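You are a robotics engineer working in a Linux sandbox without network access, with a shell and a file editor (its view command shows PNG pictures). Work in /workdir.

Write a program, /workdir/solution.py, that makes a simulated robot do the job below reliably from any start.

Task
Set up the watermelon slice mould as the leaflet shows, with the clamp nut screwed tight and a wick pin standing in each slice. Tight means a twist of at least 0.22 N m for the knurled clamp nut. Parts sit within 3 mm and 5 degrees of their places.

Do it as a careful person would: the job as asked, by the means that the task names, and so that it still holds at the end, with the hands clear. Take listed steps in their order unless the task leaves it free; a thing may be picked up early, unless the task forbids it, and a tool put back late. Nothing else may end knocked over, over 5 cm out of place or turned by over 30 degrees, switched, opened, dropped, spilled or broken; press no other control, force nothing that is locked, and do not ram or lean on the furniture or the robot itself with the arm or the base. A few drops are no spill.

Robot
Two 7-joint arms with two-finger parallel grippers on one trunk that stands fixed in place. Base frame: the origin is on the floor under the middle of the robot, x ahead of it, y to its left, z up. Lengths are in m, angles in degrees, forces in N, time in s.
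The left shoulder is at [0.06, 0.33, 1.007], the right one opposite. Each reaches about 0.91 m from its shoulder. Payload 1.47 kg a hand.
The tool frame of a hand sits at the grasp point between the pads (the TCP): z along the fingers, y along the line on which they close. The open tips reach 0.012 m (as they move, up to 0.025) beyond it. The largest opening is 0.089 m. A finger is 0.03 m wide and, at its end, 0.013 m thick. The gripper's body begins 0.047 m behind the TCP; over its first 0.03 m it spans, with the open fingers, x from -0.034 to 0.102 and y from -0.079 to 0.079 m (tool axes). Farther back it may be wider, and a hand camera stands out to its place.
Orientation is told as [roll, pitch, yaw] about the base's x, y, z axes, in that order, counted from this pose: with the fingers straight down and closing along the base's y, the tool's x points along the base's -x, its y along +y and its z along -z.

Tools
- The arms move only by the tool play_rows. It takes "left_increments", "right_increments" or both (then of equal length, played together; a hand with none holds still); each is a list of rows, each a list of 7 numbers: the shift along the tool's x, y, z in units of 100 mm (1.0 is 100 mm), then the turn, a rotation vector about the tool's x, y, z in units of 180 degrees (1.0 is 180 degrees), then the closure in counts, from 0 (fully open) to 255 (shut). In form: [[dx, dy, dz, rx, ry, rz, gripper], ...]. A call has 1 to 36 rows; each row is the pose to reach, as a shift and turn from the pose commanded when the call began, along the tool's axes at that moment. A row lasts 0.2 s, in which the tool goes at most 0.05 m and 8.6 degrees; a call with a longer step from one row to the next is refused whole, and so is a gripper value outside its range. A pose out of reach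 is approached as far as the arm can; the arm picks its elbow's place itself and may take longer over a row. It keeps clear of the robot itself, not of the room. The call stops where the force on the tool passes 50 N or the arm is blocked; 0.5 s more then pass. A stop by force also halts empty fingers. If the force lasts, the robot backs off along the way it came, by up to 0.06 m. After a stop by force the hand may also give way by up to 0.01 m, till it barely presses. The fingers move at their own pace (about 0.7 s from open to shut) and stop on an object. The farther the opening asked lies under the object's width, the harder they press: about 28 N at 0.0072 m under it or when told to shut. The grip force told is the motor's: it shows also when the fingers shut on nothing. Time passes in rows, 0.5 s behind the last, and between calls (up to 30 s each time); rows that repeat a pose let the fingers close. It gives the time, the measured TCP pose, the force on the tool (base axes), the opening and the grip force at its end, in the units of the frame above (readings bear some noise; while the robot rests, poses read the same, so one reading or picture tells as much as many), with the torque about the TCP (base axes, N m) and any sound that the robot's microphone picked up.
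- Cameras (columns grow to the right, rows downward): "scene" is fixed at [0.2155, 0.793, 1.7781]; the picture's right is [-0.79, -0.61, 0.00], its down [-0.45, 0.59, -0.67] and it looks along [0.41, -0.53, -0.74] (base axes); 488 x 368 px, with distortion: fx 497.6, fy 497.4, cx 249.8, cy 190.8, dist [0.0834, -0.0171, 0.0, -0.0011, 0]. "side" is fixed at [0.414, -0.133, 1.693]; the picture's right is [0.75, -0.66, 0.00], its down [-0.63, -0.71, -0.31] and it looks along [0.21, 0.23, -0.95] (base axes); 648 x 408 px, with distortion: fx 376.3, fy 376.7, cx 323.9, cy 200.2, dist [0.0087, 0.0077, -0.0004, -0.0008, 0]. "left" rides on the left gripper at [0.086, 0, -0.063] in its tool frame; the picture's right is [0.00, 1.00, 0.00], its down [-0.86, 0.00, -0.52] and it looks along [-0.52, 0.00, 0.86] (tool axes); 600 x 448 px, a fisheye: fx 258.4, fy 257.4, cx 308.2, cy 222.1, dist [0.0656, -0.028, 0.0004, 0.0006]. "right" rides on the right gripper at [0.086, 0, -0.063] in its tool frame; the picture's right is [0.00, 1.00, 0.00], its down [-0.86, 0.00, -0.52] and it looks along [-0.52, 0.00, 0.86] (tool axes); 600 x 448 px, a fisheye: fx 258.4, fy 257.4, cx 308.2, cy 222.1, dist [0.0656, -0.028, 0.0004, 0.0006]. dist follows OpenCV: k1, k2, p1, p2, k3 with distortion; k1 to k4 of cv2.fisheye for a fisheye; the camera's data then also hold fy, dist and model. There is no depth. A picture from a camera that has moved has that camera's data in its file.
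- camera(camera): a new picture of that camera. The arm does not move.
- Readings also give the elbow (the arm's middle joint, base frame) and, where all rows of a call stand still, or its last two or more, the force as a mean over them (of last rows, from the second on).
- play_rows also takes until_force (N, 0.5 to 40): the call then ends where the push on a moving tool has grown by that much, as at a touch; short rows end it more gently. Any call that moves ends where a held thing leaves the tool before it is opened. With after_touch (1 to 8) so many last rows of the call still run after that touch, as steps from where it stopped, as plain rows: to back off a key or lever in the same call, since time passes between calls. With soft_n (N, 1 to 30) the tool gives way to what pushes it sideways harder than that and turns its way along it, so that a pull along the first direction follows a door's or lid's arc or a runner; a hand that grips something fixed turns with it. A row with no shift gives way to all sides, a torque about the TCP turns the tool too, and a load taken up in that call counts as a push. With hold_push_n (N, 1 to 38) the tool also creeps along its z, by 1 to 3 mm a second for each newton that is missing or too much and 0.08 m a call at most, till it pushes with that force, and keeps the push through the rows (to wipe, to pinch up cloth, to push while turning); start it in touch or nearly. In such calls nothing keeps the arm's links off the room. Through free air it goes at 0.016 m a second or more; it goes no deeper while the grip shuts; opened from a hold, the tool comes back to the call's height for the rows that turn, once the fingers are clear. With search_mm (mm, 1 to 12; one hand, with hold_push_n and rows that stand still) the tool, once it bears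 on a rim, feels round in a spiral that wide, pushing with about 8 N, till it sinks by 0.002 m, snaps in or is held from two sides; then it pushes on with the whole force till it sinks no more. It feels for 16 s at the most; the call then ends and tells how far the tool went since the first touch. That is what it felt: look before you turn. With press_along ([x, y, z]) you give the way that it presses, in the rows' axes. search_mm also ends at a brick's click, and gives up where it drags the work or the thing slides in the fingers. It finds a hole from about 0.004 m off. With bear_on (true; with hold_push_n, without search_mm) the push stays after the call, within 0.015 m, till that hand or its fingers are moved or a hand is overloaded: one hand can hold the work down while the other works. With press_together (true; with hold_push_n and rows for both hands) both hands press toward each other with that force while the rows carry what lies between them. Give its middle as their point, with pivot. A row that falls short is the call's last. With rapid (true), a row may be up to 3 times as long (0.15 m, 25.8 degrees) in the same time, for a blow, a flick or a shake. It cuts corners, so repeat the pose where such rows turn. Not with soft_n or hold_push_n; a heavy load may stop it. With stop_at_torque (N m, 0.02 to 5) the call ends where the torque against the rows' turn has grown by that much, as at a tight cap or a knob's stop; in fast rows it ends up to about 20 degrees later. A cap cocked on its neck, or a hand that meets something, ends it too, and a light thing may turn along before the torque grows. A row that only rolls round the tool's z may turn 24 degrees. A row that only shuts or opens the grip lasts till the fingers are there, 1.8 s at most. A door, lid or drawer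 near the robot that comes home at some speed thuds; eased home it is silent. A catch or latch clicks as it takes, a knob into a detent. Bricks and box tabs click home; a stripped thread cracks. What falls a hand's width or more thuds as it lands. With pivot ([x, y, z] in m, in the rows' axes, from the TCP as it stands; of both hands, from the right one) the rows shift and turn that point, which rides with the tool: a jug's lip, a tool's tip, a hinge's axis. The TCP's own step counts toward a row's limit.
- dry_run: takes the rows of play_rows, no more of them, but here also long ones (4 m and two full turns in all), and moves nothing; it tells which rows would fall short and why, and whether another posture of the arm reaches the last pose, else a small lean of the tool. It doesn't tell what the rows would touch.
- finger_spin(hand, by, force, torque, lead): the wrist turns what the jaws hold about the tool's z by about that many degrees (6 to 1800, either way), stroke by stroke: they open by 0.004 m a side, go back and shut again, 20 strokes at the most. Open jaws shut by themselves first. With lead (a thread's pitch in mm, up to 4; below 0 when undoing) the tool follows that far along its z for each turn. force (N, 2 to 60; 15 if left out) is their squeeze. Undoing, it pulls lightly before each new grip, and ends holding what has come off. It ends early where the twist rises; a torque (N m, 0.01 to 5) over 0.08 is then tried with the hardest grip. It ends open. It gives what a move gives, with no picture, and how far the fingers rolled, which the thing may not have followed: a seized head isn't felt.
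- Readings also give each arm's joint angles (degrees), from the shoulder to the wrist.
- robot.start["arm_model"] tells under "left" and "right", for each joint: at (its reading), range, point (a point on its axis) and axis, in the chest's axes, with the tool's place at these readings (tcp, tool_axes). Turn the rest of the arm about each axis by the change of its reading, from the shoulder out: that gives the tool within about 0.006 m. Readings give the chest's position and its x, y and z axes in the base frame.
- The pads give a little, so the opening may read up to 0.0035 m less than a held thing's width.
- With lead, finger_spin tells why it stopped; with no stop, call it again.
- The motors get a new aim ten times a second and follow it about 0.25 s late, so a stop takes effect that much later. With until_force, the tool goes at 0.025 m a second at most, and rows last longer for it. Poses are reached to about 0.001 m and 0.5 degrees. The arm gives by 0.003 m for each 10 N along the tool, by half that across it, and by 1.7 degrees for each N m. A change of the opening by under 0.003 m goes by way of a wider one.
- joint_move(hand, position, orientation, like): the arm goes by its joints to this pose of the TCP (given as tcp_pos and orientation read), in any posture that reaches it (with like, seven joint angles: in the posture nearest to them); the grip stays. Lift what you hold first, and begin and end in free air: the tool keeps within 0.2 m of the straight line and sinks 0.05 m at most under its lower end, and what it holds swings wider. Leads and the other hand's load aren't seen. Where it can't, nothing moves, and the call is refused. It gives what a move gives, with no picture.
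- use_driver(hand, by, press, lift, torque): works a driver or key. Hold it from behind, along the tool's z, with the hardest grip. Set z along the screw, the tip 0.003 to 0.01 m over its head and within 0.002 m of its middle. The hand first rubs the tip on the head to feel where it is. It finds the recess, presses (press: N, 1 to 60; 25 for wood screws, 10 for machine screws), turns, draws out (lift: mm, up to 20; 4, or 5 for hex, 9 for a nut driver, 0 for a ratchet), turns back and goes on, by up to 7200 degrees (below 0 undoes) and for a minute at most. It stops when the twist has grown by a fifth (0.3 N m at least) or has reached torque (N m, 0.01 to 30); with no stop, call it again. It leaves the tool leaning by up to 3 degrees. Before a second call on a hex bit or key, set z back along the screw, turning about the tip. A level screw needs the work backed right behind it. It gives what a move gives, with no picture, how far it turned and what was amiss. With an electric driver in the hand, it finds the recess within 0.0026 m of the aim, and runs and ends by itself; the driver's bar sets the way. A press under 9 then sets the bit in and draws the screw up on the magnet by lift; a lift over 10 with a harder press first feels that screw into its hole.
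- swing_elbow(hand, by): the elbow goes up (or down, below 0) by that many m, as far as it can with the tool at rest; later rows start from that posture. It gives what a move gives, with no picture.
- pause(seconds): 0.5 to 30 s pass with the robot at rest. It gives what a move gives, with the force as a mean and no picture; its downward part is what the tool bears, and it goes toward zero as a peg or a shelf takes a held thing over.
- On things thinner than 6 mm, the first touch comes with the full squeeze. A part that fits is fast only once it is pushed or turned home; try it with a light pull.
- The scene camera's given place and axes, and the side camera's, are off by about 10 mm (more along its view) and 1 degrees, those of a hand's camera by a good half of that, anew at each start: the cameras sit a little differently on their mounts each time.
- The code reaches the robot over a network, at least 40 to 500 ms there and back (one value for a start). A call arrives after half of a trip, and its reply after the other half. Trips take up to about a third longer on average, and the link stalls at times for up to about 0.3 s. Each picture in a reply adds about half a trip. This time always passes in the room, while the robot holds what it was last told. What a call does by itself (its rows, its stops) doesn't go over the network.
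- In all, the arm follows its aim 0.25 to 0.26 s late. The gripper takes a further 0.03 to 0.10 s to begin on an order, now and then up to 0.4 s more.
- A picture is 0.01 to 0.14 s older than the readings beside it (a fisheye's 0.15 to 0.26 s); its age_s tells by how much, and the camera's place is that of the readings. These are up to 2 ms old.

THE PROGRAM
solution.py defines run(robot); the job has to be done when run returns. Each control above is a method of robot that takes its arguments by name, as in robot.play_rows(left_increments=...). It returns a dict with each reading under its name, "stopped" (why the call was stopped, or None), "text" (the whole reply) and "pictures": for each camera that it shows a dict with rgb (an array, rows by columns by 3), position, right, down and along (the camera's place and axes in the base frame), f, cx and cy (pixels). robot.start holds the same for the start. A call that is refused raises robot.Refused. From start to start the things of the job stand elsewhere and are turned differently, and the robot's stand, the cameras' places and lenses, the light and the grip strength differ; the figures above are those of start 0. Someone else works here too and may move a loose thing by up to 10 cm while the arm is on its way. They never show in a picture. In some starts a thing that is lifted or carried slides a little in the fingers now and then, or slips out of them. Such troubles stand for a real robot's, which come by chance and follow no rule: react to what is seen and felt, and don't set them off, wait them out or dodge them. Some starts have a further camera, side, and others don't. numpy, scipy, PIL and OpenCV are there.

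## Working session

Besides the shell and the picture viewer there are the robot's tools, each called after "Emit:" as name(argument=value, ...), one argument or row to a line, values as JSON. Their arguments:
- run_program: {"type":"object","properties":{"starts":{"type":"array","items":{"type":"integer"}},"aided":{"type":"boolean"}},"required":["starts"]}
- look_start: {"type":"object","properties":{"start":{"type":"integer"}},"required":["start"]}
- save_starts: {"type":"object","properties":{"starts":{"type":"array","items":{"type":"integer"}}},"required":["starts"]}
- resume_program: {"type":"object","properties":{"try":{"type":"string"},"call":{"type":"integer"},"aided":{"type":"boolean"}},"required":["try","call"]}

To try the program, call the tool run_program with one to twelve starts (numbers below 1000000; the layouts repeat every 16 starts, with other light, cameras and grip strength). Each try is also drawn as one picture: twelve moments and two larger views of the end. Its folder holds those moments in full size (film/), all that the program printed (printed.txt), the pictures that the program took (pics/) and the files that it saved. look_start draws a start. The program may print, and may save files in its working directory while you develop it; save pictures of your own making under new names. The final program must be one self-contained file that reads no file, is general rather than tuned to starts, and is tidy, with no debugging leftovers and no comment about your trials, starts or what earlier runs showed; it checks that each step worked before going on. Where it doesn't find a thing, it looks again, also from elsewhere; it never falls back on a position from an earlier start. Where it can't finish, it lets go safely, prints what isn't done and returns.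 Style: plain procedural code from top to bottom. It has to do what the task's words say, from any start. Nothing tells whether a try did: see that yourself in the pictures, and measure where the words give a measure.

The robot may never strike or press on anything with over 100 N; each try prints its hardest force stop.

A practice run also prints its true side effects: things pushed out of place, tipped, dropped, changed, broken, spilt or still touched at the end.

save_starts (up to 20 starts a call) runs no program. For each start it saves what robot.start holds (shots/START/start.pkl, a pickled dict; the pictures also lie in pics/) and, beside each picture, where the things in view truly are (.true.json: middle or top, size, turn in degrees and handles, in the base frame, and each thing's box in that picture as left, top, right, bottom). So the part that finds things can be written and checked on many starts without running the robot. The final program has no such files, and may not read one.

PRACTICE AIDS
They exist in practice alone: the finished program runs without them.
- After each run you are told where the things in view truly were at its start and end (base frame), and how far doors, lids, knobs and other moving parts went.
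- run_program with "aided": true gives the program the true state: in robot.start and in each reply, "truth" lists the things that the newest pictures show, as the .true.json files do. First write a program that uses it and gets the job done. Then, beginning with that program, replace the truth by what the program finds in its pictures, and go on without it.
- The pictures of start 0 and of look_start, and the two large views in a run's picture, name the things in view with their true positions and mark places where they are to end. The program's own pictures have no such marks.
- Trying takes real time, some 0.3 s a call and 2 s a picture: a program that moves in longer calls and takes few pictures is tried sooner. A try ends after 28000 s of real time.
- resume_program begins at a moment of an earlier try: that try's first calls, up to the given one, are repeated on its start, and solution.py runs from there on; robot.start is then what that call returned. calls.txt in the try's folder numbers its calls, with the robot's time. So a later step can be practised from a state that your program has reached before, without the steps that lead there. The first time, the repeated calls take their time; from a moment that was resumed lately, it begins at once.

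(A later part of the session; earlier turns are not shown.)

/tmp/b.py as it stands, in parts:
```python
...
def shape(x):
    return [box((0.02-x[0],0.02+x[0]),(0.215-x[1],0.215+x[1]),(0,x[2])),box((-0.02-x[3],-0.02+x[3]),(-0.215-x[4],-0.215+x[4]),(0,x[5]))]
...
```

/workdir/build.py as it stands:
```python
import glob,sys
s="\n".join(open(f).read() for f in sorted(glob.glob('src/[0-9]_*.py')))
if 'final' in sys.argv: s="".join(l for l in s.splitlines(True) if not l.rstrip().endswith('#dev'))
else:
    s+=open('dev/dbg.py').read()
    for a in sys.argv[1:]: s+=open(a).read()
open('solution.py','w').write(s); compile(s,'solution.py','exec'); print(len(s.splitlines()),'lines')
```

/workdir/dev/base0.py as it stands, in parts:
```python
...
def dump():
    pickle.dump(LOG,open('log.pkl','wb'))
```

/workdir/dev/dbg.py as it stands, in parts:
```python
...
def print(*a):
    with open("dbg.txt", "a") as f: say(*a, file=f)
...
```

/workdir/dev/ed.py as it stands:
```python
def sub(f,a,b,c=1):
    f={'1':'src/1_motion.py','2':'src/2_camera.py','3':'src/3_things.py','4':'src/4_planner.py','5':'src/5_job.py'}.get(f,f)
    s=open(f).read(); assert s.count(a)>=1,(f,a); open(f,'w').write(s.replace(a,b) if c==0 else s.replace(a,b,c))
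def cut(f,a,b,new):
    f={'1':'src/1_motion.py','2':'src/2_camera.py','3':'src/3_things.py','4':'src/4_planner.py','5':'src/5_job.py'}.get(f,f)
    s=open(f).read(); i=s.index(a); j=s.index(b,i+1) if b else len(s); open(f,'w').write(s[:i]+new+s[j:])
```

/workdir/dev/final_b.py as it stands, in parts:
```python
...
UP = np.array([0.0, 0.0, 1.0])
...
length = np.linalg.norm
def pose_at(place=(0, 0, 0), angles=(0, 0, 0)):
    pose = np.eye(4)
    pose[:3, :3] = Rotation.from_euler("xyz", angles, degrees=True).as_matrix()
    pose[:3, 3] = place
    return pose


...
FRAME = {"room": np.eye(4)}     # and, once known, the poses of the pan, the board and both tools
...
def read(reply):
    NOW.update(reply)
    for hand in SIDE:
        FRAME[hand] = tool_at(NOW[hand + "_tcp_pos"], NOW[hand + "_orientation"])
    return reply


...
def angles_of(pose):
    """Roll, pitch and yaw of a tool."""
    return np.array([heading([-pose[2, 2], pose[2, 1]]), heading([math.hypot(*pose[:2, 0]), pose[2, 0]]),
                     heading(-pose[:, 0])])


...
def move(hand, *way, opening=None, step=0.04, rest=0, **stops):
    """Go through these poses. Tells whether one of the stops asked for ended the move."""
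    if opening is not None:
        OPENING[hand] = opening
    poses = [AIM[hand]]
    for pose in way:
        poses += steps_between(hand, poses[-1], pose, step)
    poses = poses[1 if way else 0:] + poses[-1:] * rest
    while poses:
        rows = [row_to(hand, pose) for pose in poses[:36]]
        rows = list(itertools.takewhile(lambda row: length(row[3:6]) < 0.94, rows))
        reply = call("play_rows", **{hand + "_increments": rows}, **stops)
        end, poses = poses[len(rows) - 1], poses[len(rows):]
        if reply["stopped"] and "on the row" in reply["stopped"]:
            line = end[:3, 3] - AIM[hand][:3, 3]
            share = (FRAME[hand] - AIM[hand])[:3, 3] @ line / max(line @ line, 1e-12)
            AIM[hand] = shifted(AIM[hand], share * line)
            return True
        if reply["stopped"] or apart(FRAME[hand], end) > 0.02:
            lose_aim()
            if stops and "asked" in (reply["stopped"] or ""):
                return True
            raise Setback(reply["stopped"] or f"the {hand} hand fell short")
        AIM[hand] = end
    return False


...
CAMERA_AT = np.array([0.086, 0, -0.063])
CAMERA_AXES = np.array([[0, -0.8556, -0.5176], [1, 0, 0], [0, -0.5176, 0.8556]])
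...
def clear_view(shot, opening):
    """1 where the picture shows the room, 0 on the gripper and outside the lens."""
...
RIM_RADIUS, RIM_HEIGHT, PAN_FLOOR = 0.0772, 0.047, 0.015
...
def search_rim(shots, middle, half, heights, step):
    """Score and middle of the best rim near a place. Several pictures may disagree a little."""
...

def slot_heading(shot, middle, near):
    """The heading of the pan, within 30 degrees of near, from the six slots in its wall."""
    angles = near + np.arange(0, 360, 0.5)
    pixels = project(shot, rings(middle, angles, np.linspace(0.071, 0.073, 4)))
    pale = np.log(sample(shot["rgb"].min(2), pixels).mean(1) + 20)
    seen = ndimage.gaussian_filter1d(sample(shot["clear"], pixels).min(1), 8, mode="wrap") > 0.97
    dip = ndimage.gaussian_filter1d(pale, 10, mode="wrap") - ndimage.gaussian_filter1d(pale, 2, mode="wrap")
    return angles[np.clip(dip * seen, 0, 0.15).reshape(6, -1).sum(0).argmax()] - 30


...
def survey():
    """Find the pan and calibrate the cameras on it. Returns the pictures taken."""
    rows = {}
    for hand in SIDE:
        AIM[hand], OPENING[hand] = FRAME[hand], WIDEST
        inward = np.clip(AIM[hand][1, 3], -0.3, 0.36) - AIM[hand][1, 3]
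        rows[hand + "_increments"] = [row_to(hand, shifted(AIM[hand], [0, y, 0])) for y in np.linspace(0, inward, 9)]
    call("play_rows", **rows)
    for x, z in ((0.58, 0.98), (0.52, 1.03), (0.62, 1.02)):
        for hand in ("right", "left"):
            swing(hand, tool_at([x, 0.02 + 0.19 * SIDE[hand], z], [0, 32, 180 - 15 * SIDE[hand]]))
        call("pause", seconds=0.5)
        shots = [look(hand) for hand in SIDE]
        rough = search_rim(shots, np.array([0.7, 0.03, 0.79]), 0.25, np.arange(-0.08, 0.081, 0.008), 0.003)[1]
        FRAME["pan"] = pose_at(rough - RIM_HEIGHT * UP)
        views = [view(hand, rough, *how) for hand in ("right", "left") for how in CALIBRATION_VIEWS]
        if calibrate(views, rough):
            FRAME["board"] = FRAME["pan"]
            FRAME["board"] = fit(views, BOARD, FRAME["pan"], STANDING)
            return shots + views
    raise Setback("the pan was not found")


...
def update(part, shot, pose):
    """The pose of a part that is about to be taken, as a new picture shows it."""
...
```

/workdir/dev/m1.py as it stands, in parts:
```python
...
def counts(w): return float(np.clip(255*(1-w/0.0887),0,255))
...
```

Emit:
run_program(
  starts=[2013,2014,2015,2016,2017,2018],
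  aided=false,
)

```text
start 2013: the program ran to its end; ended at 866 s after 405 calls; force stops 0; side effects: none; picture: runs/048_start2013/film.png
truly, at the start (base frame, m): grooved mould core middle [0.578, 0.256, 0.755], turned 106.0 degrees; mould divider middle [0.655, 0.435, 0.763], turned 0.0 degrees; mould divider middle [0.655, 0.399, 0.763], turned 0.0 degrees; mould divider middle [0.655, 0.363, 0.763], turned 0.0 degrees; mould divider middle [0.655, 0.327, 0.763], turned 0.0 degrees; mould divider middle [0.655, 0.291, 0.763], turned 0.0 degrees; mould divider middle [0.655, 0.255, 0.763], turned 0.0 degrees; wick pin middle [0.584, -0.031, 0.769], turned 0.0 degrees; wick pin middle [0.586, -0.086, 0.769], turned 0.0 degrees; wick pin middle [0.585, -0.139, 0.769], turned 0.0 degrees; wick pin middle [0.645, -0.029, 0.769], turned 0.0 degrees; wick pin middle [0.645, -0.084, 0.769], turned 0.0 degrees; wick pin middle [0.644, -0.14, 0.769], turned 0.0 degrees; knurled clamp nut middle [0.784, -0.084, 0.758], turned -10.0 degrees; slice mould pan middle [0.635, 0.13, 0.768], turned -90.0 degrees; mould board middle [0.685, 0.13, 0.743], turned -90.0 degrees
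truly, at the end (base frame, m): grooved mould core middle [0.633, 0.129, 0.77], turned 89.0 degrees; mould divider middle [0.597, 0.151, 0.778], turned -32.0 degrees; mould divider middle [0.596, 0.109, 0.778], turned 28.0 degrees; mould divider middle [0.634, 0.172, 0.778], turned -91.0 degrees; mould divider middle [0.671, 0.15, 0.778], turned 28.0 degrees; mould divider middle [0.67, 0.108, 0.778], turned -31.0 degrees; mould divider middle [0.633, 0.087, 0.778], turned -91.0 degrees; wick pin middle [0.612, 0.171, 0.774], turned -1.0 degrees; wick pin middle [0.585, 0.132, 0.774], turned -1.0 degrees; wick pin middle [0.609, 0.089, 0.774], turned 13.0 degrees; wick pin middle [0.657, 0.171, 0.774], turned 80.0 degrees; wick pin middle [0.681, 0.13, 0.774], turned 13.0 degrees; wick pin middle [0.656, 0.086, 0.774], turned 73.0 degrees; knurled clamp nut middle [0.633, 0.13, 0.805], turned 23.0 degrees
The nut is tightened with 0.40 N m.
The mould is set up.

start 2014: the program ran to its end; ended at 856 s after 387 calls; force stops 0; side effects: none; picture: runs/048_start2014/film.png
truly, at the start (base frame, m): grooved mould core middle [0.725, 0.426, 0.755], turned 88.0 degrees; mould divider middle [0.655, 0.435, 0.763], turned 0.0 degrees; mould divider middle [0.655, 0.399, 0.763], turned 0.0 degrees; mould divider middle [0.655, 0.363, 0.763], turned 0.0 degrees; mould divider middle [0.655, 0.327, 0.763], turned 0.0 degrees; mould divider middle [0.655, 0.291, 0.763], turned 0.0 degrees; mould divider middle [0.655, 0.255, 0.763], turned 0.0 degrees; wick pin middle [0.584, -0.031, 0.769], turned 0.0 degrees; wick pin middle [0.586, -0.086, 0.769], turned 0.0 degrees; wick pin middle [0.585, -0.139, 0.769], turned 0.0 degrees; wick pin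 middle [0.645, -0.029, 0.769], turned 0.0 degrees; wick pin middle [0.645, -0.084, 0.769], turned 0.0 degrees; wick pin middle [0.644, -0.14, 0.769], turned 0.0 degrees; knurled clamp nut middle [0.695, -0.138, 0.758], turned 170.0 degrees; slice mould pan middle [0.635, 0.13, 0.768], turned -90.0 degrees; mould board middle [0.685, 0.13, 0.743], turned -90.0 degrees
truly, at the end (base frame, m): grooved mould core middle [0.636, 0.13, 0.77], turned 30.0 degrees; mould divider middle [0.599, 0.152, 0.778], turned -30.0 degrees; mould divider middle [0.598, 0.108, 0.778], turned 30.0 degrees; mould divider middle [0.636, 0.173, 0.778], turned -90.0 degrees; mould divider middle [0.673, 0.151, 0.778], turned 30.0 degrees; mould divider middle [0.673, 0.108, 0.778], turned -30.0 degrees; mould divider middle [0.636, 0.087, 0.778], turned -90.0 degrees; wick pin middle [0.613, 0.171, 0.774], turned 0.0 degrees; wick pin middle [0.586, 0.129, 0.774], turned 0.0 degrees; wick pin middle [0.61, 0.088, 0.774], turned 14.0 degrees; wick pin middle [0.658, 0.172, 0.774], turned 59.0 degrees; wick pin middle [0.684, 0.13, 0.774], turned 15.0 degrees; wick pin middle [0.658, 0.089, 0.774], turned 75.0 degrees; knurled clamp nut middle [0.635, 0.13, 0.805], turned -149.0 degrees
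The nut is tightened with 0.34 N m.
The mould is set up.

start 2015: the program ran to its end; ended at 899 s after 448 calls; force stops 0; side effects: none; picture: runs/048_start2015/film.png
truly, at the start (base frame, m): grooved mould core middle [0.807, -0.064, 0.755], turned -60.0 degrees; mould divider middle [0.705, 0.435, 0.763], turned 0.0 degrees; mould divider middle [0.705, 0.399, 0.763], turned 0.0 degrees; mould divider middle [0.705, 0.363, 0.763], turned 0.0 degrees; mould divider middle [0.705, 0.327, 0.763], turned 0.0 degrees; mould divider middle [0.705, 0.291, 0.763], turned 0.0 degrees; mould divider middle [0.705, 0.255, 0.763], turned 0.0 degrees; wick pin middle [0.634, -0.031, 0.769], turned 0.0 degrees; wick pin middle [0.636, -0.086, 0.769], turned 0.0 degrees; wick pin middle [0.635, -0.139, 0.769], turned 0.0 degrees; wick pin middle [0.695, -0.029, 0.769], turned 0.0 degrees; wick pin middle [0.695, -0.084, 0.769], turned 0.0 degrees; wick pin middle [0.694, -0.14, 0.769], turned 0.0 degrees; knurled clamp nut middle [0.686, -0.192, 0.758], turned -117.0 degrees; slice mould pan middle [0.685, 0.13, 0.768], turned -90.0 degrees
truly, at the end (base frame, m): grooved mould core middle [0.692, 0.126, 0.77], turned -25.0 degrees; mould divider middle [0.654, 0.144, 0.778], turned -26.0 degrees; mould divider middle [0.657, 0.103, 0.778], turned 34.0 degrees; mould divider middle [0.689, 0.169, 0.778], turned -85.0 degrees; mould divider middle [0.727, 0.151, 0.778], turned 34.0 degrees; mould divider middle [0.731, 0.109, 0.778], turned -26.0 degrees; mould divider middle [0.696, 0.084, 0.778], turned -85.0 degrees; wick pin middle [0.664, 0.167, 0.774], turned 5.0 degrees; wick pin middle [0.643, 0.122, 0.774], turned 4.0 degrees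; wick pin middle [0.671, 0.083, 0.774], turned 19.0 degrees; wick pin middle [0.712, 0.169, 0.774], turned -55.0 degrees; wick pin middle [0.741, 0.131, 0.774], turned 20.0 degrees; wick pin middle [0.718, 0.088, 0.774], turned -26.0 degrees; knurled clamp nut middle [0.692, 0.127, 0.805], turned -85.0 degrees
Trying again: the nut is not where it was
The nut is tightened with 0.34 N m.
The mould is set up.

start 2016: the program ran to its end; ended at 917 s after 379 calls; force stops 0; side effects: none; picture: runs/048_start2016/film.png
truly, at the start (base frame, m): grooved mould core middle [0.609, 0.356, 0.755], turned 53.0 degrees; mould divider middle [0.705, 0.385, 0.763], turned 0.0 degrees; mould divider middle [0.705, 0.349, 0.763], turned 0.0 degrees; mould divider middle [0.705, 0.313, 0.763], turned 0.0 degrees; mould divider middle [0.705, 0.277, 0.763], turned 0.0 degrees; mould divider middle [0.705, 0.241, 0.763], turned 0.0 degrees; mould divider middle [0.705, 0.205, 0.763], turned 0.0 degrees; wick pin middle [0.634, -0.081, 0.769], turned 0.0 degrees; wick pin middle [0.636, -0.136, 0.769], turned 0.0 degrees; wick pin middle [0.635, -0.189, 0.769], turned 0.0 degrees; wick pin middle [0.695, -0.079, 0.769], turned 0.0 degrees; wick pin middle [0.695, -0.134, 0.769], turned 0.0 degrees; wick pin middle [0.694, -0.19, 0.769], turned 0.0 degrees; knurled clamp nut middle [0.842, -0.103, 0.758], turned 138.0 degrees
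truly, at the end (base frame, m): grooved mould core middle [0.685, 0.08, 0.77], turned 32.0 degrees; mould divider middle [0.648, 0.1, 0.778], turned -30.0 degrees; mould divider middle [0.648, 0.058, 0.778], turned 29.0 degrees; mould divider middle [0.685, 0.122, 0.778], turned -90.0 degrees; mould divider middle [0.722, 0.101, 0.778], turned 30.0 degrees; mould divider middle [0.722, 0.058, 0.778], turned -30.0 degrees; mould divider middle [0.685, 0.037, 0.778], turned -90.0 degrees; wick pin middle [0.659, 0.122, 0.774], turned 0.0 degrees; wick pin middle [0.636, 0.079, 0.774], turned 15.0 degrees; wick pin middle [0.66, 0.038, 0.774], turned 14.0 degrees; wick pin middle [0.708, 0.121, 0.774], turned -58.0 degrees; wick pin middle [0.731, 0.079, 0.774], turned 12.0 degrees; wick pin middle [0.707, 0.039, 0.774], turned 75.0 degrees; knurled clamp nut middle [0.685, 0.08, 0.805], turned 174.0 degrees
The nut is tightened with 0.37 N m.
The mould is set up.

start 2017: the program ran to its end; ended at 985 s after 426 calls; force stops 0; side effects: none; picture: runs/048_start2017/film.png
truly, at the start (base frame, m): grooved mould core middle [0.64, 0.418, 0.746], turned -90.0 degrees; mould divider middle [0.655, 0.335, 0.763], turned 0.0 degrees; mould divider middle [0.655, 0.299, 0.763], turned 0.0 degrees; mould divider middle [0.655, 0.263, 0.763], turned 0.0 degrees; mould divider middle [0.655, 0.227, 0.763], turned 0.0 degrees; mould divider middle [0.655, 0.191, 0.763], turned 0.0 degrees; mould divider middle [0.655, 0.155, 0.763], turned 0.0 degrees; wick pin middle [0.584, -0.131, 0.769], turned 0.0 degrees; wick pin middle [0.586, -0.186, 0.769], turned 0.0 degrees; wick pin middle [0.585, -0.239, 0.769], turned 0.0 degrees; wick pin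 middle [0.645, -0.129, 0.769], turned 0.0 degrees; wick pin middle [0.645, -0.184, 0.769], turned 0.0 degrees; wick pin middle [0.644, -0.24, 0.769], turned 0.0 degrees; knurled clamp nut middle [0.539, -0.13, 0.758], turned -13.0 degrees; slice mould pan middle [0.635, 0.03, 0.768], turned -90.0 degrees; mould board middle [0.685, 0.03, 0.743], turned -90.0 degrees
truly, at the end (base frame, m): grooved mould core middle [0.633, 0.031, 0.77], turned 149.0 degrees; mould divider middle [0.596, 0.053, 0.778], turned -30.0 degrees; mould divider middle [0.596, 0.009, 0.778], turned 30.0 degrees; mould divider middle [0.634, 0.074, 0.778], turned -90.0 degrees; mould divider middle [0.67, 0.052, 0.778], turned 29.0 degrees; mould divider middle [0.67, 0.009, 0.778], turned -31.0 degrees; mould divider middle [0.633, -0.012, 0.778], turned -91.0 degrees; wick pin middle [0.609, 0.073, 0.774], turned 14.0 degrees; wick pin middle [0.586, 0.032, 0.774], turned 14.0 degrees; wick pin middle [0.608, -0.01, 0.774], turned 15.0 degrees; wick pin middle [0.657, 0.071, 0.774], turned 14.0 degrees; wick pin middle [0.682, 0.031, 0.774], turned 14.0 degrees; wick pin middle [0.656, -0.011, 0.774], turned 74.0 degrees; knurled clamp nut middle [0.633, 0.031, 0.805], turned 29.0 degrees
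The nut is tightened with 0.34 N m.
The mould is set up.

start 2018: the program ran to its end; ended at 873 s after 427 calls; force stops 0; side effects: none; picture: runs/048_start2018/film.png
truly, at the start (base frame, m): grooved mould core middle [0.673, 0.364, 0.747], turned 0.0 degrees; mould divider middle [0.705, 0.285, 0.763], turned 0.0 degrees; mould divider middle [0.705, 0.249, 0.763], turned 0.0 degrees; mould divider middle [0.705, 0.213, 0.763], turned 0.0 degrees; mould divider middle [0.705, 0.177, 0.763], turned 0.0 degrees; mould divider middle [0.705, 0.141, 0.763], turned 0.0 degrees; mould divider middle [0.705, 0.105, 0.763], turned 0.0 degrees; wick pin middle [0.634, -0.181, 0.769], turned 0.0 degrees; wick pin middle [0.636, -0.236, 0.769], turned 0.0 degrees; wick pin middle [0.635, -0.289, 0.769], turned 0.0 degrees; wick pin middle [0.695, -0.179, 0.769], turned 0.0 degrees; wick pin middle [0.695, -0.234, 0.769], turned 0.0 degrees; wick pin middle [0.694, -0.29, 0.769], turned 0.0 degrees; knurled clamp nut middle [0.853, 0.194, 0.758], turned 31.0 degrees; slice mould pan middle [0.685, -0.02, 0.768], turned -90.0 degrees; mould board middle [0.735, -0.02, 0.743], turned -90.0 degrees
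truly, at the end (base frame, m): grooved mould core middle [0.685, -0.02, 0.77], turned -90.0 degrees; mould divider middle [0.649, 0.001, 0.778], turned -30.0 degrees; mould divider middle [0.648, -0.041, 0.778], turned 30.0 degrees; mould divider middle [0.684, 0.022, 0.778], turned -90.0 degrees; mould divider middle [0.722, 0.001, 0.778], turned 30.0 degrees; mould divider middle [0.722, -0.042, 0.778], turned -30.0 degrees; mould divider middle [0.685, -0.063, 0.778], turned -91.0 degrees; wick pin middle [0.66, 0.023, 0.774], turned -45.0 degrees; wick pin middle [0.636, -0.019, 0.774], turned 15.0 degrees; wick pin middle [0.659, -0.062, 0.774], turned 30.0 degrees; wick pin middle [0.709, 0.023, 0.774], turned 14.0 degrees; wick pin middle [0.734, -0.02, 0.774], turned 14.0 degrees; wick pin middle [0.71, -0.062, 0.774], turned -32.0 degrees; knurled clamp nut middle [0.685, -0.02, 0.805], turned 21.0 degrees
The nut is tightened with 0.37 N m.
The mould is set up.
```

```bash
cd /workdir; cat dev/last.py; python3 dev/last.py 048; ls runs/048_start2015 runs/048_start2015/film; ls runs/048_start2015/pics | wc -l; ls runs/048_start2015/pics | head -5; head -c 900 runs/048_start2015/pics/$(ls runs/048_start2015/pics | grep json | sed -n 30p)
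```

```text
import sys,glob,cv2,numpy as np
ims=[]
for d in sorted(glob.glob('runs/%s_start*'%sys.argv[1])):
    f=sorted(glob.glob(d+'/pics/*.png'))[-1]
    im=cv2.imread(f)[30:330,158:458]; im=cv2.resize(im,None,fx=1.3,fy=1.3,interpolation=cv2.INTER_CUBIC)
    cv2.putText(im,d.split('start')[1],(5,20),0,0.7,(0,255,255),2); ims.append(im)
while len(ims)%4: ims.append(ims[0]*0)
cv2.imwrite('v/a.png',np.vstack([np.hstack(ims[i:i+4]) for i in range(0,len(ims),4)]))
runs/048_start2015:
calls.txt
film
film.png
pics
printed.txt
solution.py

runs/048_start2015/film:
00_0s.png
01_26s.png
02_66s.png
03_100s.png
04_132s.png
05_213s.png
06_267s.png
07_370s.png
08_464s.png
09_585s.png
10_811s.png
11_899s.png
186
000_left.json
000_left.png
000_right.json
000_right.png
000_scene.json
{"position": [0.8486, -0.0641, 0.9338], "right": [-0.0065, -1.0, -0.0018], "down": [-0.9998, 0.0065, 0.0206], "along": [-0.0205, 0.002, -0.9998], "f": 258.4, "cx": 308.2, "cy": 222.1, "fy": 257.4, "dist": [0.0656, -0.028, 0.0004, 0.0006], "model": "fisheye", "age_s": 0.221}
```

View /workdir/v/a.png

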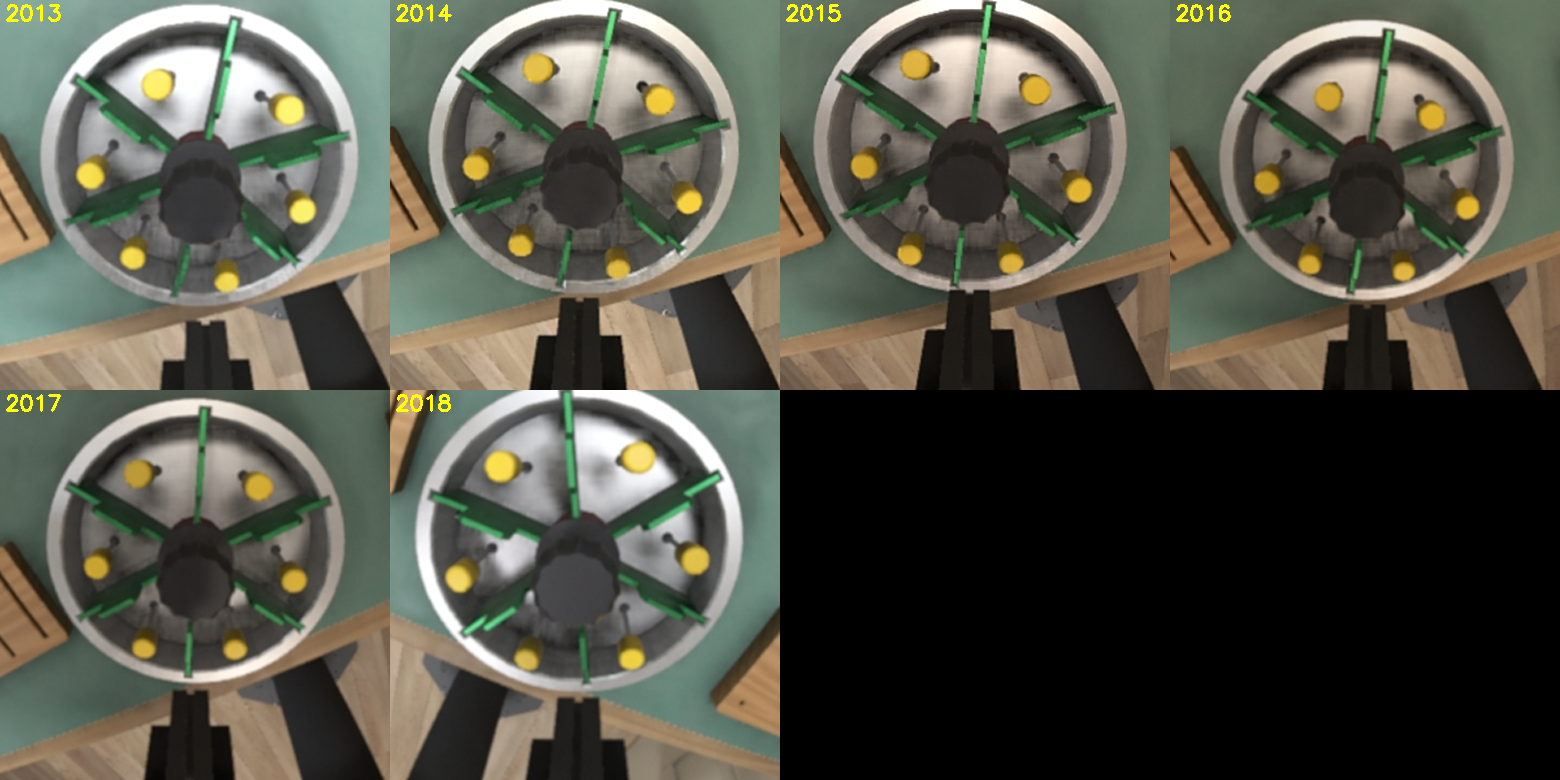

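View /workdir/runs/048_start2015/film.png

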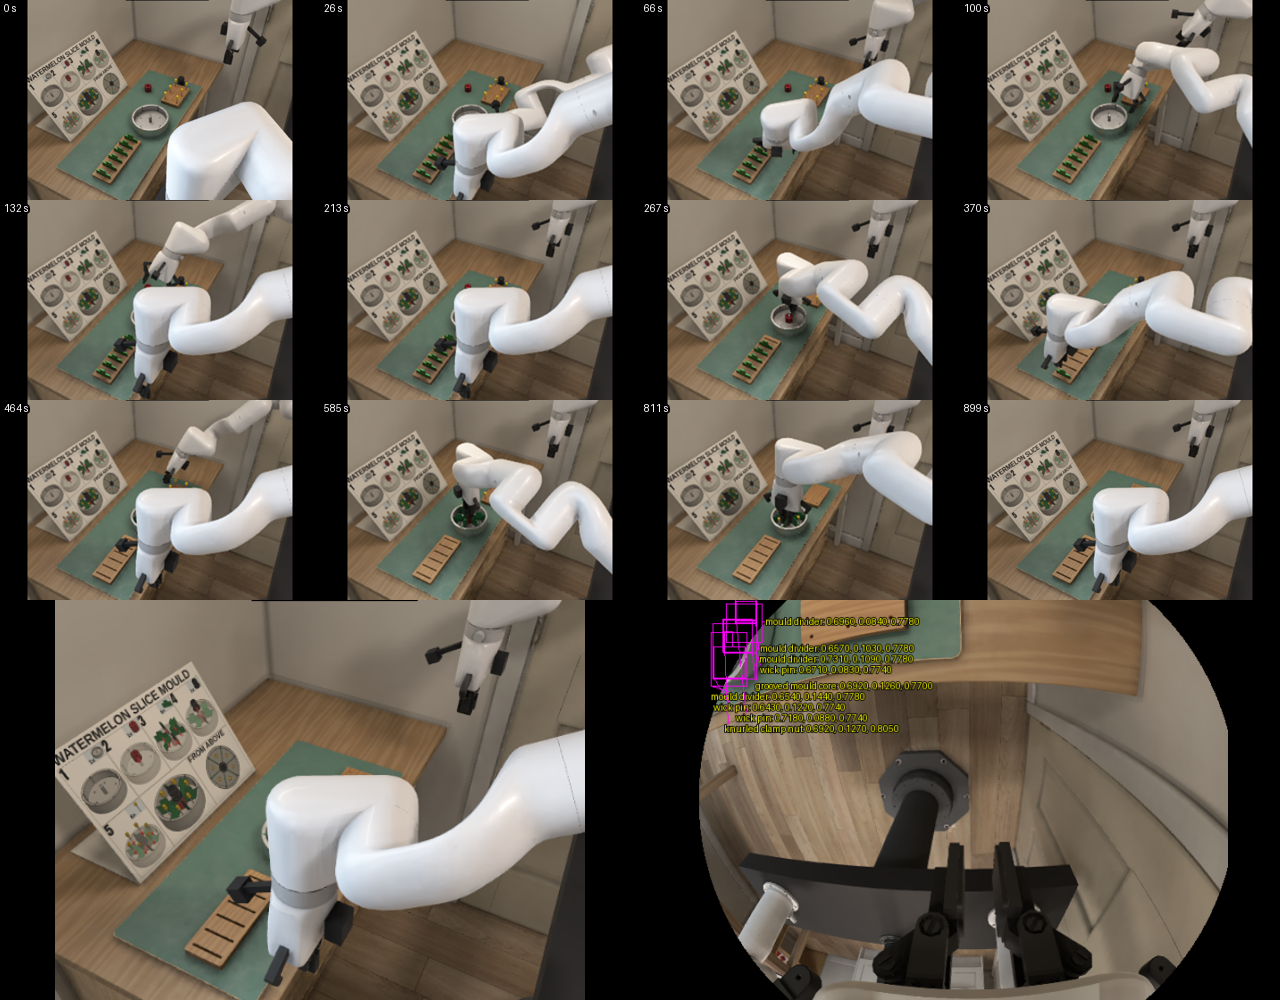

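```bash
cd /workdir; cat > dev/pantrace.py <<'E'
import sys,glob,json,numpy as np,cv2
exec(open('dev/final_b.py').read())
d=sys.argv[1]; p0=np.array([float(v) for v in sys.argv[2:4]]+[0.739])
def camera_of(s): return np.array(s['position']),np.array([s['right'],s['down'],s['along']]).T
for f in sorted(glob.glob(d+'/pics/*_left.png')):
    s=json.load(open(f[:-3]+'json')); s['rgb']=cv2.imread(f)[...,::-1].astype(np.float32); s['clear']=np.ones(s['rgb'].shape[:2],np.float32)
    if length(np.array(s['position'][:2])-p0[:2])>0.13: continue
    FRAME['pan']=pose_at(p0)
    sc,m=search_rim([s],p0+RIM_HEIGHT*UP,0.025,[0],0.001)
    print(f.split('/')[-1][:3],'%.2f'%sc,((m-p0)[:2]*1000).round(),slot_heading(s,m,0),end=' | ')
E
python3 dev/pantrace.py runs/048_start2015 0.685 0.13; echo; awk '{print $1,$2,$4}' runs/048_start2015/calls.txt | sed -n 215,330p | tr '\n' ';' | sed 's/play_rows/p/g'
```

```text
007 0.57 [ 6. -1.] 0.5 | 048 0.32 [-16.  17.] -1.0 | 051 0.22 [34.  5.] -14.0 | 053 0.55 [15. -3.] 5.0 | 056 0.39 [18.  0.] 5.5 | 062 0.21 [ 7. 20.] 24.0 | 101 0.31 [ 8. -7.] 5.0 | 104 0.52 [11. -8.] 4.0 | 106 0.57 [15. -4.] 5.0 | 112 0.58 [14. -1.] 3.5 | 115 0.29 [8. 3.] 4.0 | 156 0.34 [11. -9.] 6.0 | 162 0.34 [10. -9.] 5.5 | 172 0.31 [14. -5.] 5.0 | 177 0.33 [14. -4.] 5.0 | 187 0.30 [13.  1.] 5.5 | 193 0.37 [12.  2.] 5.0 | 203 0.30 [11. -9.] 3.5 | 208 0.32 [ 10. -10.] 4.0 | 218 0.42 [14.  3.] 5.0 | 223 0.40 [14.  3.] 5.0 | 233 0.34 [15. -4.] 4.0 | 238 0.32 [16. -4.] 5.0 | 350 0.51 [7. 5.] 6.0 | 362 0.24 [  9. -10.] 4.0 | 367 0.36 [ 9. -9.] 3.5 | 379 0.32 [17. -5.] 5.0 | 384 0.37 [15. -3.] 4.0 | 393 0.24 [13. -5.] 3.0 | 398 0.25 [13. -6.] 4.5 | 426 0.21 [ 7. -8.] 4.0 | 432 0.25 [0. 3.] -9.0 | 454 0.71 [ 5. -9.] 3.5 | 457 0.61 [14. -3.] 4.0 | 460 0.67 [5. 3.] 4.5 | 463 0.56 [14.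 -3.] 4.0 | 469 0.57 [14. -3.] 4.0 | 473 0.59 [15. -3.] 4.0 | 478 0.56 [14. -3.] 4.0 | 482 0.61 [14. -3.] 3.5 | 486 0.55 [14. -3.] 4.0 | 490 0.59 [15. -3.] 4.0 | 494 0.56 [14. -3.] 4.0 | 
215 410.3 camera;216 413.5 p;217 415.5 p;218 415.6 camera;219 418.8 p;220 420.8 p;221 420.9 camera;222 424.6 p;223 428.1 p;224 431.3 p;225 431.3 camera;226 434.5 p;227 436.5 p;228 436.5 camera;229 439.6 p;230 441.6 p;231 441.7 camera;232 452.3 p;233 455.3 p;234 458.1 p;235 458.1 camera;236 460.6 p;237 460.7 camera;238 462.6 p;239 464.0 p;240 465.2 p;241 466.4 p;242 469.7 p;243 469.7 camera;244 471.4 p;245 474.2 p;246 475.2 p;247 477.0 p;248 477.0 camera;249 481.2 p;250 485.5 p;251 486.4 joint_move;252 487.4 p;253 488.8 p;254 489.8 p;255 496.7 p;256 498.5 p;257 501.1 p;258 502.0 p;259 508.2 p;260 509.2 p;261 511.8 p;262 512.8 p;263 519.0 p;264 519.9 p;265 522.5 p;266 523.5 p;267 529.7 p;268 530.6 p;269 533.6 p;270 534.5 p;271 540.7 p;272 541.7 p;273 544.3 p;274 545.3 p;275 552.2 p;276 553.9 p;277 556.5 p;278 557.5 p;279 563.7 p;280 564.7 p;281 567.2 p;282 568.2 p;283 574.4 p;284 575.4 p;285 578.0 p;286 579.0 p;287 585.1 p;288 586.1 p;289 588.7 p;290 589.7 p;291 595.9 p;292 596.8 p;293 599.4 p;294 600.4 p;295 602.6 p;296 603.6 p;297 604.8 p;298 606.3 p;299 607.6 p;300 608.4 p;301 609.2 p;302 610.0 p;303 610.8 p;304 611.6 p;305 612.4 p;306 613.6 p;307 615.0 p;308 615.1 camera;309 622.9 p;310 623.6 joint_move;311 626.5 p;312 628.8 p;313 628.8 camera;314 631.8 p;315 633.2 p;316 634.4 p;317 635.5 p;318 638.8 p;319 638.9 camera;320 640.5 p;321 643.8 p;322 644.8 p;323 646.4 p;324 646.4 camera;325 654.3 p;326 655.3 swing_elbow;327 656.2 joint_move;328 659.1 p;329 659.2 camera;330 662.1 p;
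```

```bash
cd /workdir; ls runs/048_start2015/pics | grep png | head -45 | tr '\n' ' '; sed -i "s/'\/pics\/\*_left.png'/'\/pics\/0[0-9]*t.png'/; s/>0.13/>0.3/; s/\[:3\],'%.2f'/[:5],'%.2f'/" dev/pantrace.py; python3 dev/pantrace.py runs/048_start2015 0.685 0.13; echo; awk '{print $1,$2,$4}' runs/048_start2015/calls.txt | sed -n 1,125p | tr '\n' ';' | sed 's/play_rows/p/g'
```

```text
000_left.png 000_right.png 000_scene.png 000_side.png 007_left.png 008_right.png 015_right.png 021_right.png 023_right.png 029_right.png 034_right.png 048_left.png 051_left.png 053_left.png 056_left.png 062_left.png 067_left.png 068_right.png 073_right.png 076_right.png 082_right.png 084_right.png 090_right.png 101_left.png 104_left.png 106_left.png 112_left.png 115_left.png 128_right.png 131_right.png 134_right.png 140_right.png 146_right.png 149_left.png 156_left.png 162_left.png 165_left.png 172_left.png 177_left.png 181_left.png 187_left.png 193_left.png 196_left.png 203_left.png 208_left.png 007_l 0.57 [ 6. -1.] 0.5 | 008_r 0.74 [ -9. -15.] 1.0 | 015_r 0.35 [-11.  10.] -1.0 | 021_r 0.57 [ 0. -6.] 5.0 | 023_r 0.84 [  8. -10.] 4.5 | 029_r 0.71 [  6. -12.] 4.5 | 034_r 0.81 [17. -3.] 5.0 | 048_l 0.32 [-16.  17.] -1.0 | 051_l 0.22 [34.  5.] -14.0 | 053_l 0.55 [15. -3.] 5.0 | 056_l 0.39 [18.  0.] 5.5 | 062_l 0.21 [ 7. 20.] 24.0 | 067_l 0.73 [15. -4.] 6.5 | 073_r 0.49 [0. 2.] 6.0 | 076_r 0.83 [ 0. -6.] 4.5 | 082_r 0.86 [  7. -11.] 4.5 | 084_r 0.84 [  6. -13.] 5.5 | 090_r 0.86 [18. -4.] 5.5 | 
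1 2.6 p;2 6.4 joint_move;3 10.6 joint_move;4 11.7 pause;5 11.8 camera;6 11.9 camera;7 16.4 p;8 19.2 p;9 22.8 p;10 25.9 p;11 26.0 camera;12 26.9 p;13 28.1 swing_elbow;14 29.3 joint_move;15 32.9 p;16 33.0 camera;17 36.3 p;18 36.4 camera;19 37.2 p;20 38.3 swing_elbow;21 39.4 joint_move;22 41.6 p;23 41.7 camera;24 45.0 p;25 48.0 p;26 48.8 joint_move;27 48.8 camera;28 49.7 p;29 51.0 swing_elbow;30 52.0 joint_move;31 55.0 p;32 58.0 p;33 59.3 swing_elbow;34 60.3 joint_move;35 62.9 p;36 66.1 p;37 68.9 p;38 69.0 camera;39 72.3 p;40 72.4 camera;41 75.6 p;42 75.6 camera;43 78.2 p;44 78.2 camera;45 81.3 p;46 82.7 swing_elbow;47 84.0 joint_move;48 86.3 p;49 86.3 camera;50 99.8 joint_move;51 103.0 joint_move;52 104.1 pause;53 104.2 camera;54 104.3 camera;55 108.9 p;56 112.1 p;57 114.3 p;58 114.4 camera;59 118.4 p;60 118.5 camera;61 119.3 p;62 120.3 swing_elbow;63 121.6 joint_move;64 124.9 p;65 125.0 camera;66 127.5 p;67 127.6 camera;68 130.8 p;69 131.8 swing_elbow;70 132.9 joint_move;71 135.9 p;72 136.0 camera;73 136.8 p;74 137.9 swing_elbow;75 139.1 joint_move;76 142.1 p;77 145.1 p;78 147.0 p;79 150.1 p;80 152.9 p;81 153.0 camera;82 156.5 p;83 156.6 camera;84 159.7 p;85 159.8 camera;86 160.6 p;87 161.9 swing_elbow;88 163.2 joint_move;89 165.4 p;90 165.4 camera;91 168.7 p;92 170.9 p;93 171.0 camera;94 201.8 p;95 202.8 joint_move;96 205.6 p;97 206.5 swing_elbow;98 208.1 joint_move;99 209.8 p;100 210.6 p;101 211.5 swing_elbow;102 212.9 joint_move;103 216.2 p;104 216.2 camera;105 219.1 p;106 222.3 p;107 222.3 camera;108 224.9 p;109 225.0 camera;110 226.9 p;111 228.3 p;112 229.3 p;113 230.5 p;114 233.4 p;115 233.4 camera;116 235.0 p;117 239.2 p;118 240.2 p;119 241.8 p;120 241.9 camera;121 246.4 p;122 250.3 p;123 250.3 camera;124 253.3 p;125 254.7 p;
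```

```bash
cd /workdir; python3 - <<'E'
import json,cv2,numpy as np
exec(open('dev/final_b.py').read())
ims=[]
for n in '007_left 008_right 015_right 021_right 023_right 029_right 034_right 048_left 073_right 076_right 082_right 084_right'.split():
    f='runs/048_start2015/pics/'+n; s=json.load(open(f+'.json'))
    A=np.array([s['right'],s['down'],s['along']]).T; R=A@CAMERA_AXES.T; t=np.array(s['position'])-R@CAMERA_AT
    T=np.eye(4); T[:3,:3]=R; T[:3,3]=t
    print(n,t.round(3),angles_of(T).round())
    im=cv2.resize(cv2.imread(f+'.png'),None,fx=.66,fy=.66,interpolation=cv2.INTER_AREA); cv2.putText(im,n,(5,20),0,.6,(0,255,255),2); ims.append(im)
cv2.imwrite('v/a.png',np.vstack([np.hstack(ims[i:i+4]) for i in (0,4,8)]))
E
head -c 600 runs/048_start2015/calls.txt
```

```text
007_left [0.581 0.21  0.98 ] [ -0.  32. 165.]
008_right [ 0.581 -0.169  0.979] [   0.   32. -165.]
015_right [0.608 0.182 0.792] [-34.  27. 104.]
021_right [0.64  0.14  0.806] [ -8.  10. 155.]
023_right [0.589 0.195 0.871] [  -0.   13. -143.]
029_right [0.697 0.049 0.811] [   0.   10. -143.]
034_right [0.708 0.049 0.797] [ 33.  27. -31.]
048_left [0.713 0.214 0.801] [-3. 35. 66.]
073_right [0.621 0.176 0.863] [-34.  27. 103.]
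076_right [0.65  0.134 0.877] [-10.  11. 154.]
082_right [0.597 0.185 0.941] [   0.   16. -144.]
084_right [0.703 0.041 0.881] [  -0.   12. -144.]
1 2.6 s play_rows
2 6.4 s joint_move
3 10.6 s joint_move
4 11.7 s pause
5 11.8 s camera
6 11.9 s camera
7 16.4 s play_rows
8 19.2 s play_rows
9 22.8 s play_rows
10 25.9 s play_rows
11 26.0 s camera
12 26.9 s play_rows
13 28.1 s swing_elbow
14 29.3 s joint_move
15 32.9 s play_rows
16 33.0 s camera
17 36.3 s play_rows
18 36.4 s camera
19 37.2 s play_rows
20 38.3 s swing_elbow
21 39.4 s joint_move
22 41.6 s play_rows
23 41.7 s camera
24 45.0 s play_rows
25 48.0 s play_rows
26 48.8 s joint_move
27 48.8 s camera
28 49.7 s play_rows
29 51.0 s swing_elbow
30 52.0 s joint_move
31 55.0 s play_rows
32 5
```

View /workdir/v/a.png

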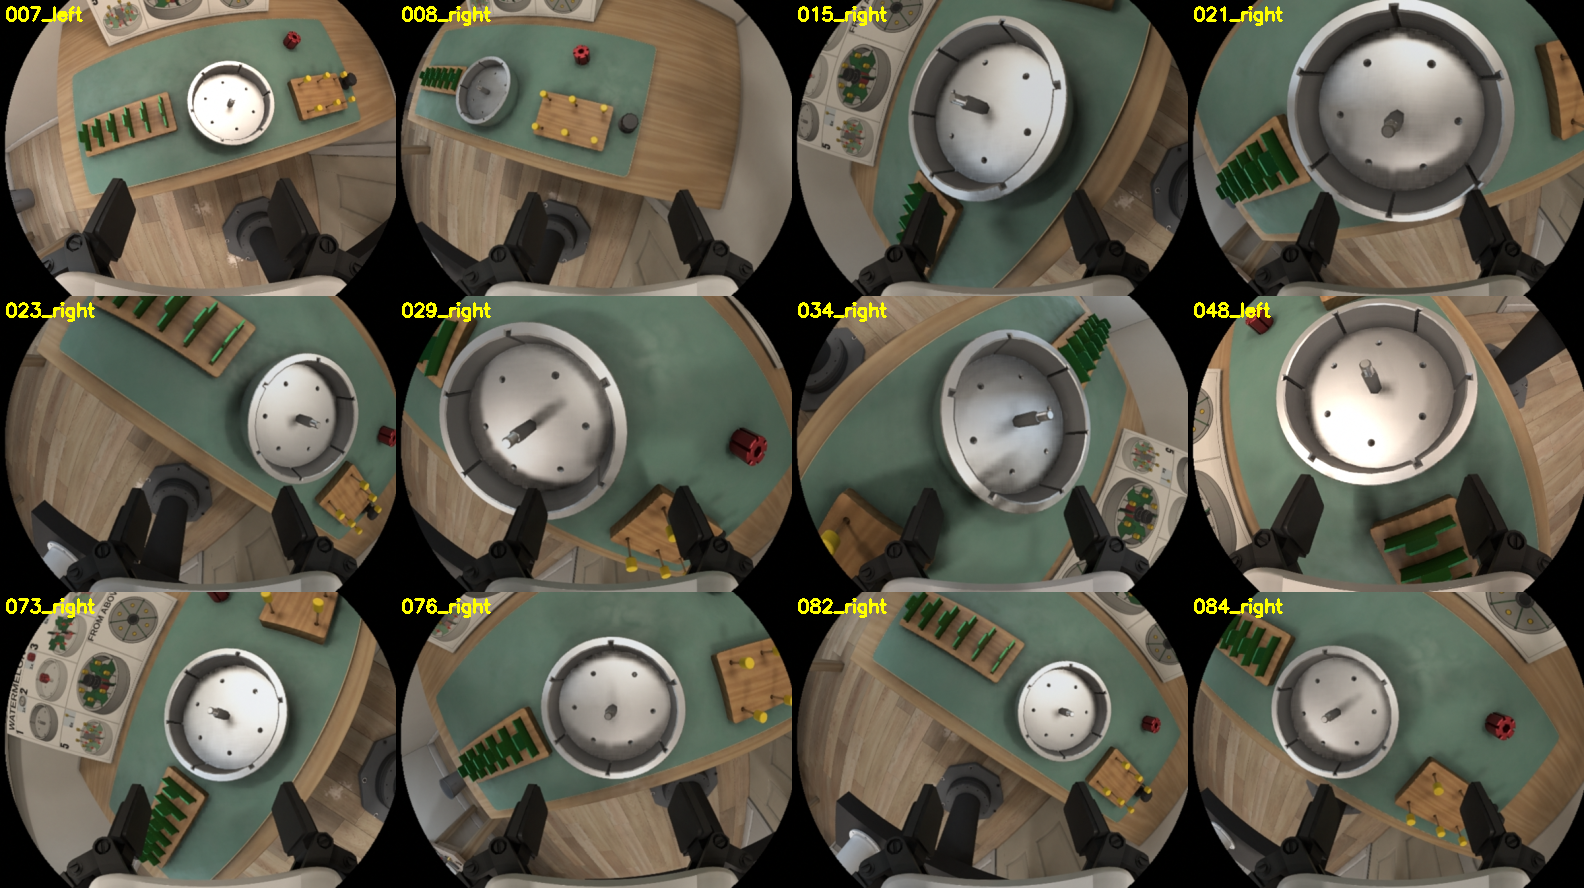

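```bash
cd /workdir; cat > dev/t_rough.py <<'E'
import sys,glob,json,re,pickle,numpy as np,cv2
from multiprocessing import Pool
exec(open('dev/final_b.py').read())
cv2.setNumThreads(1)
def load(f):
    s=json.load(open(f[:-3]+'json')); s['rgb']=cv2.imread(f)[...,::-1].astype(np.float32)
    A=np.array([s['right'],s['down'],s['along']]).T; R=A@CAMERA_AXES.T; T=np.eye(4); T[:3,:3]=R; T[:3,3]=np.array(s['position'])-R@CAMERA_AT
    s.update(tool=T,hand='left' if 'left' in f else 'right'); s['clear']=clear_view(s,0.0887); return s
def one(d):
    F=[f for f in sorted(glob.glob(d+'/pics/*t.png')) if '/000_' not in f][:2]
    if len(F)<2: return None
    S=[load(f) for f in F]
    if abs(S[0]['tool'][2,3]-0.98)>0.005 or abs(S[1]['tool'][2,3]-0.98)>0.005: return None
    return d,np.array([np.r_[r[0],r[1]] for h in np.arange(-0.08,0.081,0.008) for r in [search_rim(S,np.array([0.7,0.03,0.79]),0.25,[h],0.003)]])
if __name__=='__main__':
    D={}
    for d in sorted(glob.glob('runs/0[34]*_start*')): D[int(d.split('start')[1])]=d
    D=[D[k] for k in sorted(D)][::-1][:170]
    with Pool(2) as p: R=[r for r in p.map(one,D) if r]
    pickle.dump(R,open('dev/rough.pkl','wb')); print(len(D),len(R))
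    rows=[]
    for d,a in R:
        near=np.abs(a[:,3]-0.786)<0.03
        rows.append((a[near,0].max()-a[~near,0].max(),d[5:],int(d.split('start')[1])%16,a[near,0].max(),a[near][a[near,0].argmax(),1:].round(3),a[~near][a[~near,0].argmax(),3]))
    for r in sorted(rows)[:12]: print('%.2f %s %d %.2f %s %.3f'%r)
    print(np.unique(np.round([a[a[:,0].argmax(),3] for d,a in R],3),return_counts=True))
    print(dict(R)['runs/048_start2015'].round(3))
E
time timeout 400 python3 dev/t_rough.py
```

```text
114 111
-0.05 048_start2015 15 0.58 [0.685 0.114 0.782] 0.718
0.11 032_start611 3 0.67 [0.637 0.069 0.79 ] 0.726
0.12 046_start1198 14 0.67 [0.637 0.126 0.774] 0.710
0.12 046_start1202 2 0.73 [ 0.691 -0.021  0.782] 0.710
0.12 036_start701 13 0.68 [0.64  0.129 0.79 ] 0.726
0.13 047_start1311 15 0.76 [0.679 0.123 0.798] 0.734
0.14 047_start1327 15 0.74 [0.673 0.132 0.798] 0.726
0.14 044_start1003 11 0.78 [0.739 0.078 0.79 ] 0.726
0.14 032_start600 8 0.73 [0.634 0.087 0.782] 0.718
0.15 043_start898 2 0.73 [ 0.691 -0.018  0.782] 0.718
0.15 032_start607 15 0.78 [0.685 0.129 0.79 ] 0.718
0.15 046_start1214 14 0.70 [0.643 0.132 0.782] 0.710
(array([0.718, 0.774, 0.782, 0.79 , 0.798, 0.806]), array([ 1,  2, 14, 54, 38,  2]))
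[[ 0.571  0.688  0.138  0.71 ]
 [ 0.627  0.685  0.135  0.718]
 [ 0.6    0.685  0.129  0.726]
 [ 0.504  0.682  0.123  0.734]
 [ 0.38   0.694  0.138  0.742]
 [ 0.36   0.694  0.141  0.75 ]
 [ 0.337  0.7    0.141  0.758]
 [ 0.361  0.688  0.138  0.766]
 [ 0.549  0.685  0.123  0.774]
 [ 0.577  0.685  0.114  0.782]
 [ 0.568  0.685  0.12   0.79 ]
 [ 0.486  0.67   0.099  0.798]
 [ 0.392  0.67   0.099  0.806]
 [ 0.271  0.583  0.267  0.814]
 [ 0.258  0.58   0.276  0.822]
 [ 0.239  0.58   0.267  0.83 ]
 [ 0.221  0.58   0.264  0.838]
 [ 0.244  0.733 -0.012  0.846]
 [ 0.242  0.727 -0.012  0.854]
 [ 0.225  0.718  0.     0.862]
 [ 0.241  0.76   0.132  0.87 ]]
real	1m48.709s
user	3m20.806s
sys	0m2.413s
```

```bash
cd /workdir; python3 - <<'E'
exec(open('dev/ed.py').read())
sub('2','''def slot_heading(''','''def rough_rim(shots):
    """The middle of the rim, anywhere on the desk. The pan's floor passes for a lower rim, so the upper fit counts."""
    fits = [search_rim(shots, np.array([0.7, 0.03, z]), 0.25, [0], 0.003) for z in np.arange(0.71, 0.871, 0.008)]
    best = max(score for score, _ in fits)
    top = max(middle[2] for score, middle in fits if score >= best - 0.25 * abs(best))
    return max((found for found in fits if found[1][2] > top - 0.035), key=lambda found: found[0])[1]


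def slot_heading(''')
sub('5','''        rough = search_rim(shots, np.array([0.7, 0.03, 0.79]), 0.25, np.arange(-0.08, 0.081, 0.008), 0.003)[1]
''','''        rough = rough_rim(shots)
''')
import pickle,numpy as np
R=pickle.load(open('dev/rough.pkl','rb')); out=[];hi=[]
for d,a in R:
    top=a[a[:,0]>=0.75*a[:,0].max(),3].max(); b=a[a[:,3]>top-0.035]; z=b[b[:,0].argmax(),3]; out.append(round(z,3))
    if z!=a[a[:,0].argmax(),3]: print('changed',d,z)
    hi.append(a[a[:,3]>0.825,0].max()/a[:,0].max())
print(np.unique(out,return_counts=True),'largest share of a false high peak',max(hi))
E
python3 build.py final; grep -n "dbg\|#dev\|truth\|open(" solution.py; awk 'length>120' solution.py; cp solution.py dev/final_c.py; diff dev/final_b.py dev/final_c.py
python3 - <<'E'
import re
src=open('/workdir/dev/t_rough.py').read().replace('final_b','final_c').split("def one")[0]
exec(src)
for d in ('runs/048_start2015','runs/048_start2018','runs/048_start2013'):
    print(d,rough_rim([load(f) for f in [f for f in sorted(glob.glob(d+'/pics/*t.png')) if '/000_' not in f][:2]]))
E
for r in runs/048_*; do echo $r $(grep -c pause $r/calls.txt); done
```

```text
changed runs/048_start2015 0.782
(array([0.774, 0.782, 0.79 , 0.798, 0.806]), array([ 2, 15, 54, 38,  2])) largest share of a false high peak 0.447359047877404
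1779 lines
458a459,466
> def rough_rim(shots):
>     """The middle of the rim, anywhere on the desk. The pan's floor passes for a lower rim, so the upper fit counts."""
>     fits = [search_rim(shots, np.array([0.7, 0.03, z]), 0.25, [0], 0.003) for z in np.arange(0.71, 0.871, 0.008)]
>     best = max(score for score, _ in fits)
>     top = max(middle[2] for score, middle in fits if score >= best - 0.25 * abs(best))
>     return max((found for found in fits if found[1][2] > top - 0.035), key=lambda found: found[0])[1]
> 
> 
1203c1211
<         rough = search_rim(shots, np.array([0.7, 0.03, 0.79]), 0.25, np.arange(-0.08, 0.081, 0.008), 0.003)[1]
---
>         rough = rough_rim(shots)
runs/048_start2015 [0.685 0.114 0.782]
runs/048_start2018 [ 0.691 -0.015  0.798]
runs/048_start2013 [0.637 0.126 0.798]
runs/048_start2013 1
runs/048_start2014 1
runs/048_start2015 2
runs/048_start2016 1
runs/048_start2017 1
runs/048_start2018 1
```

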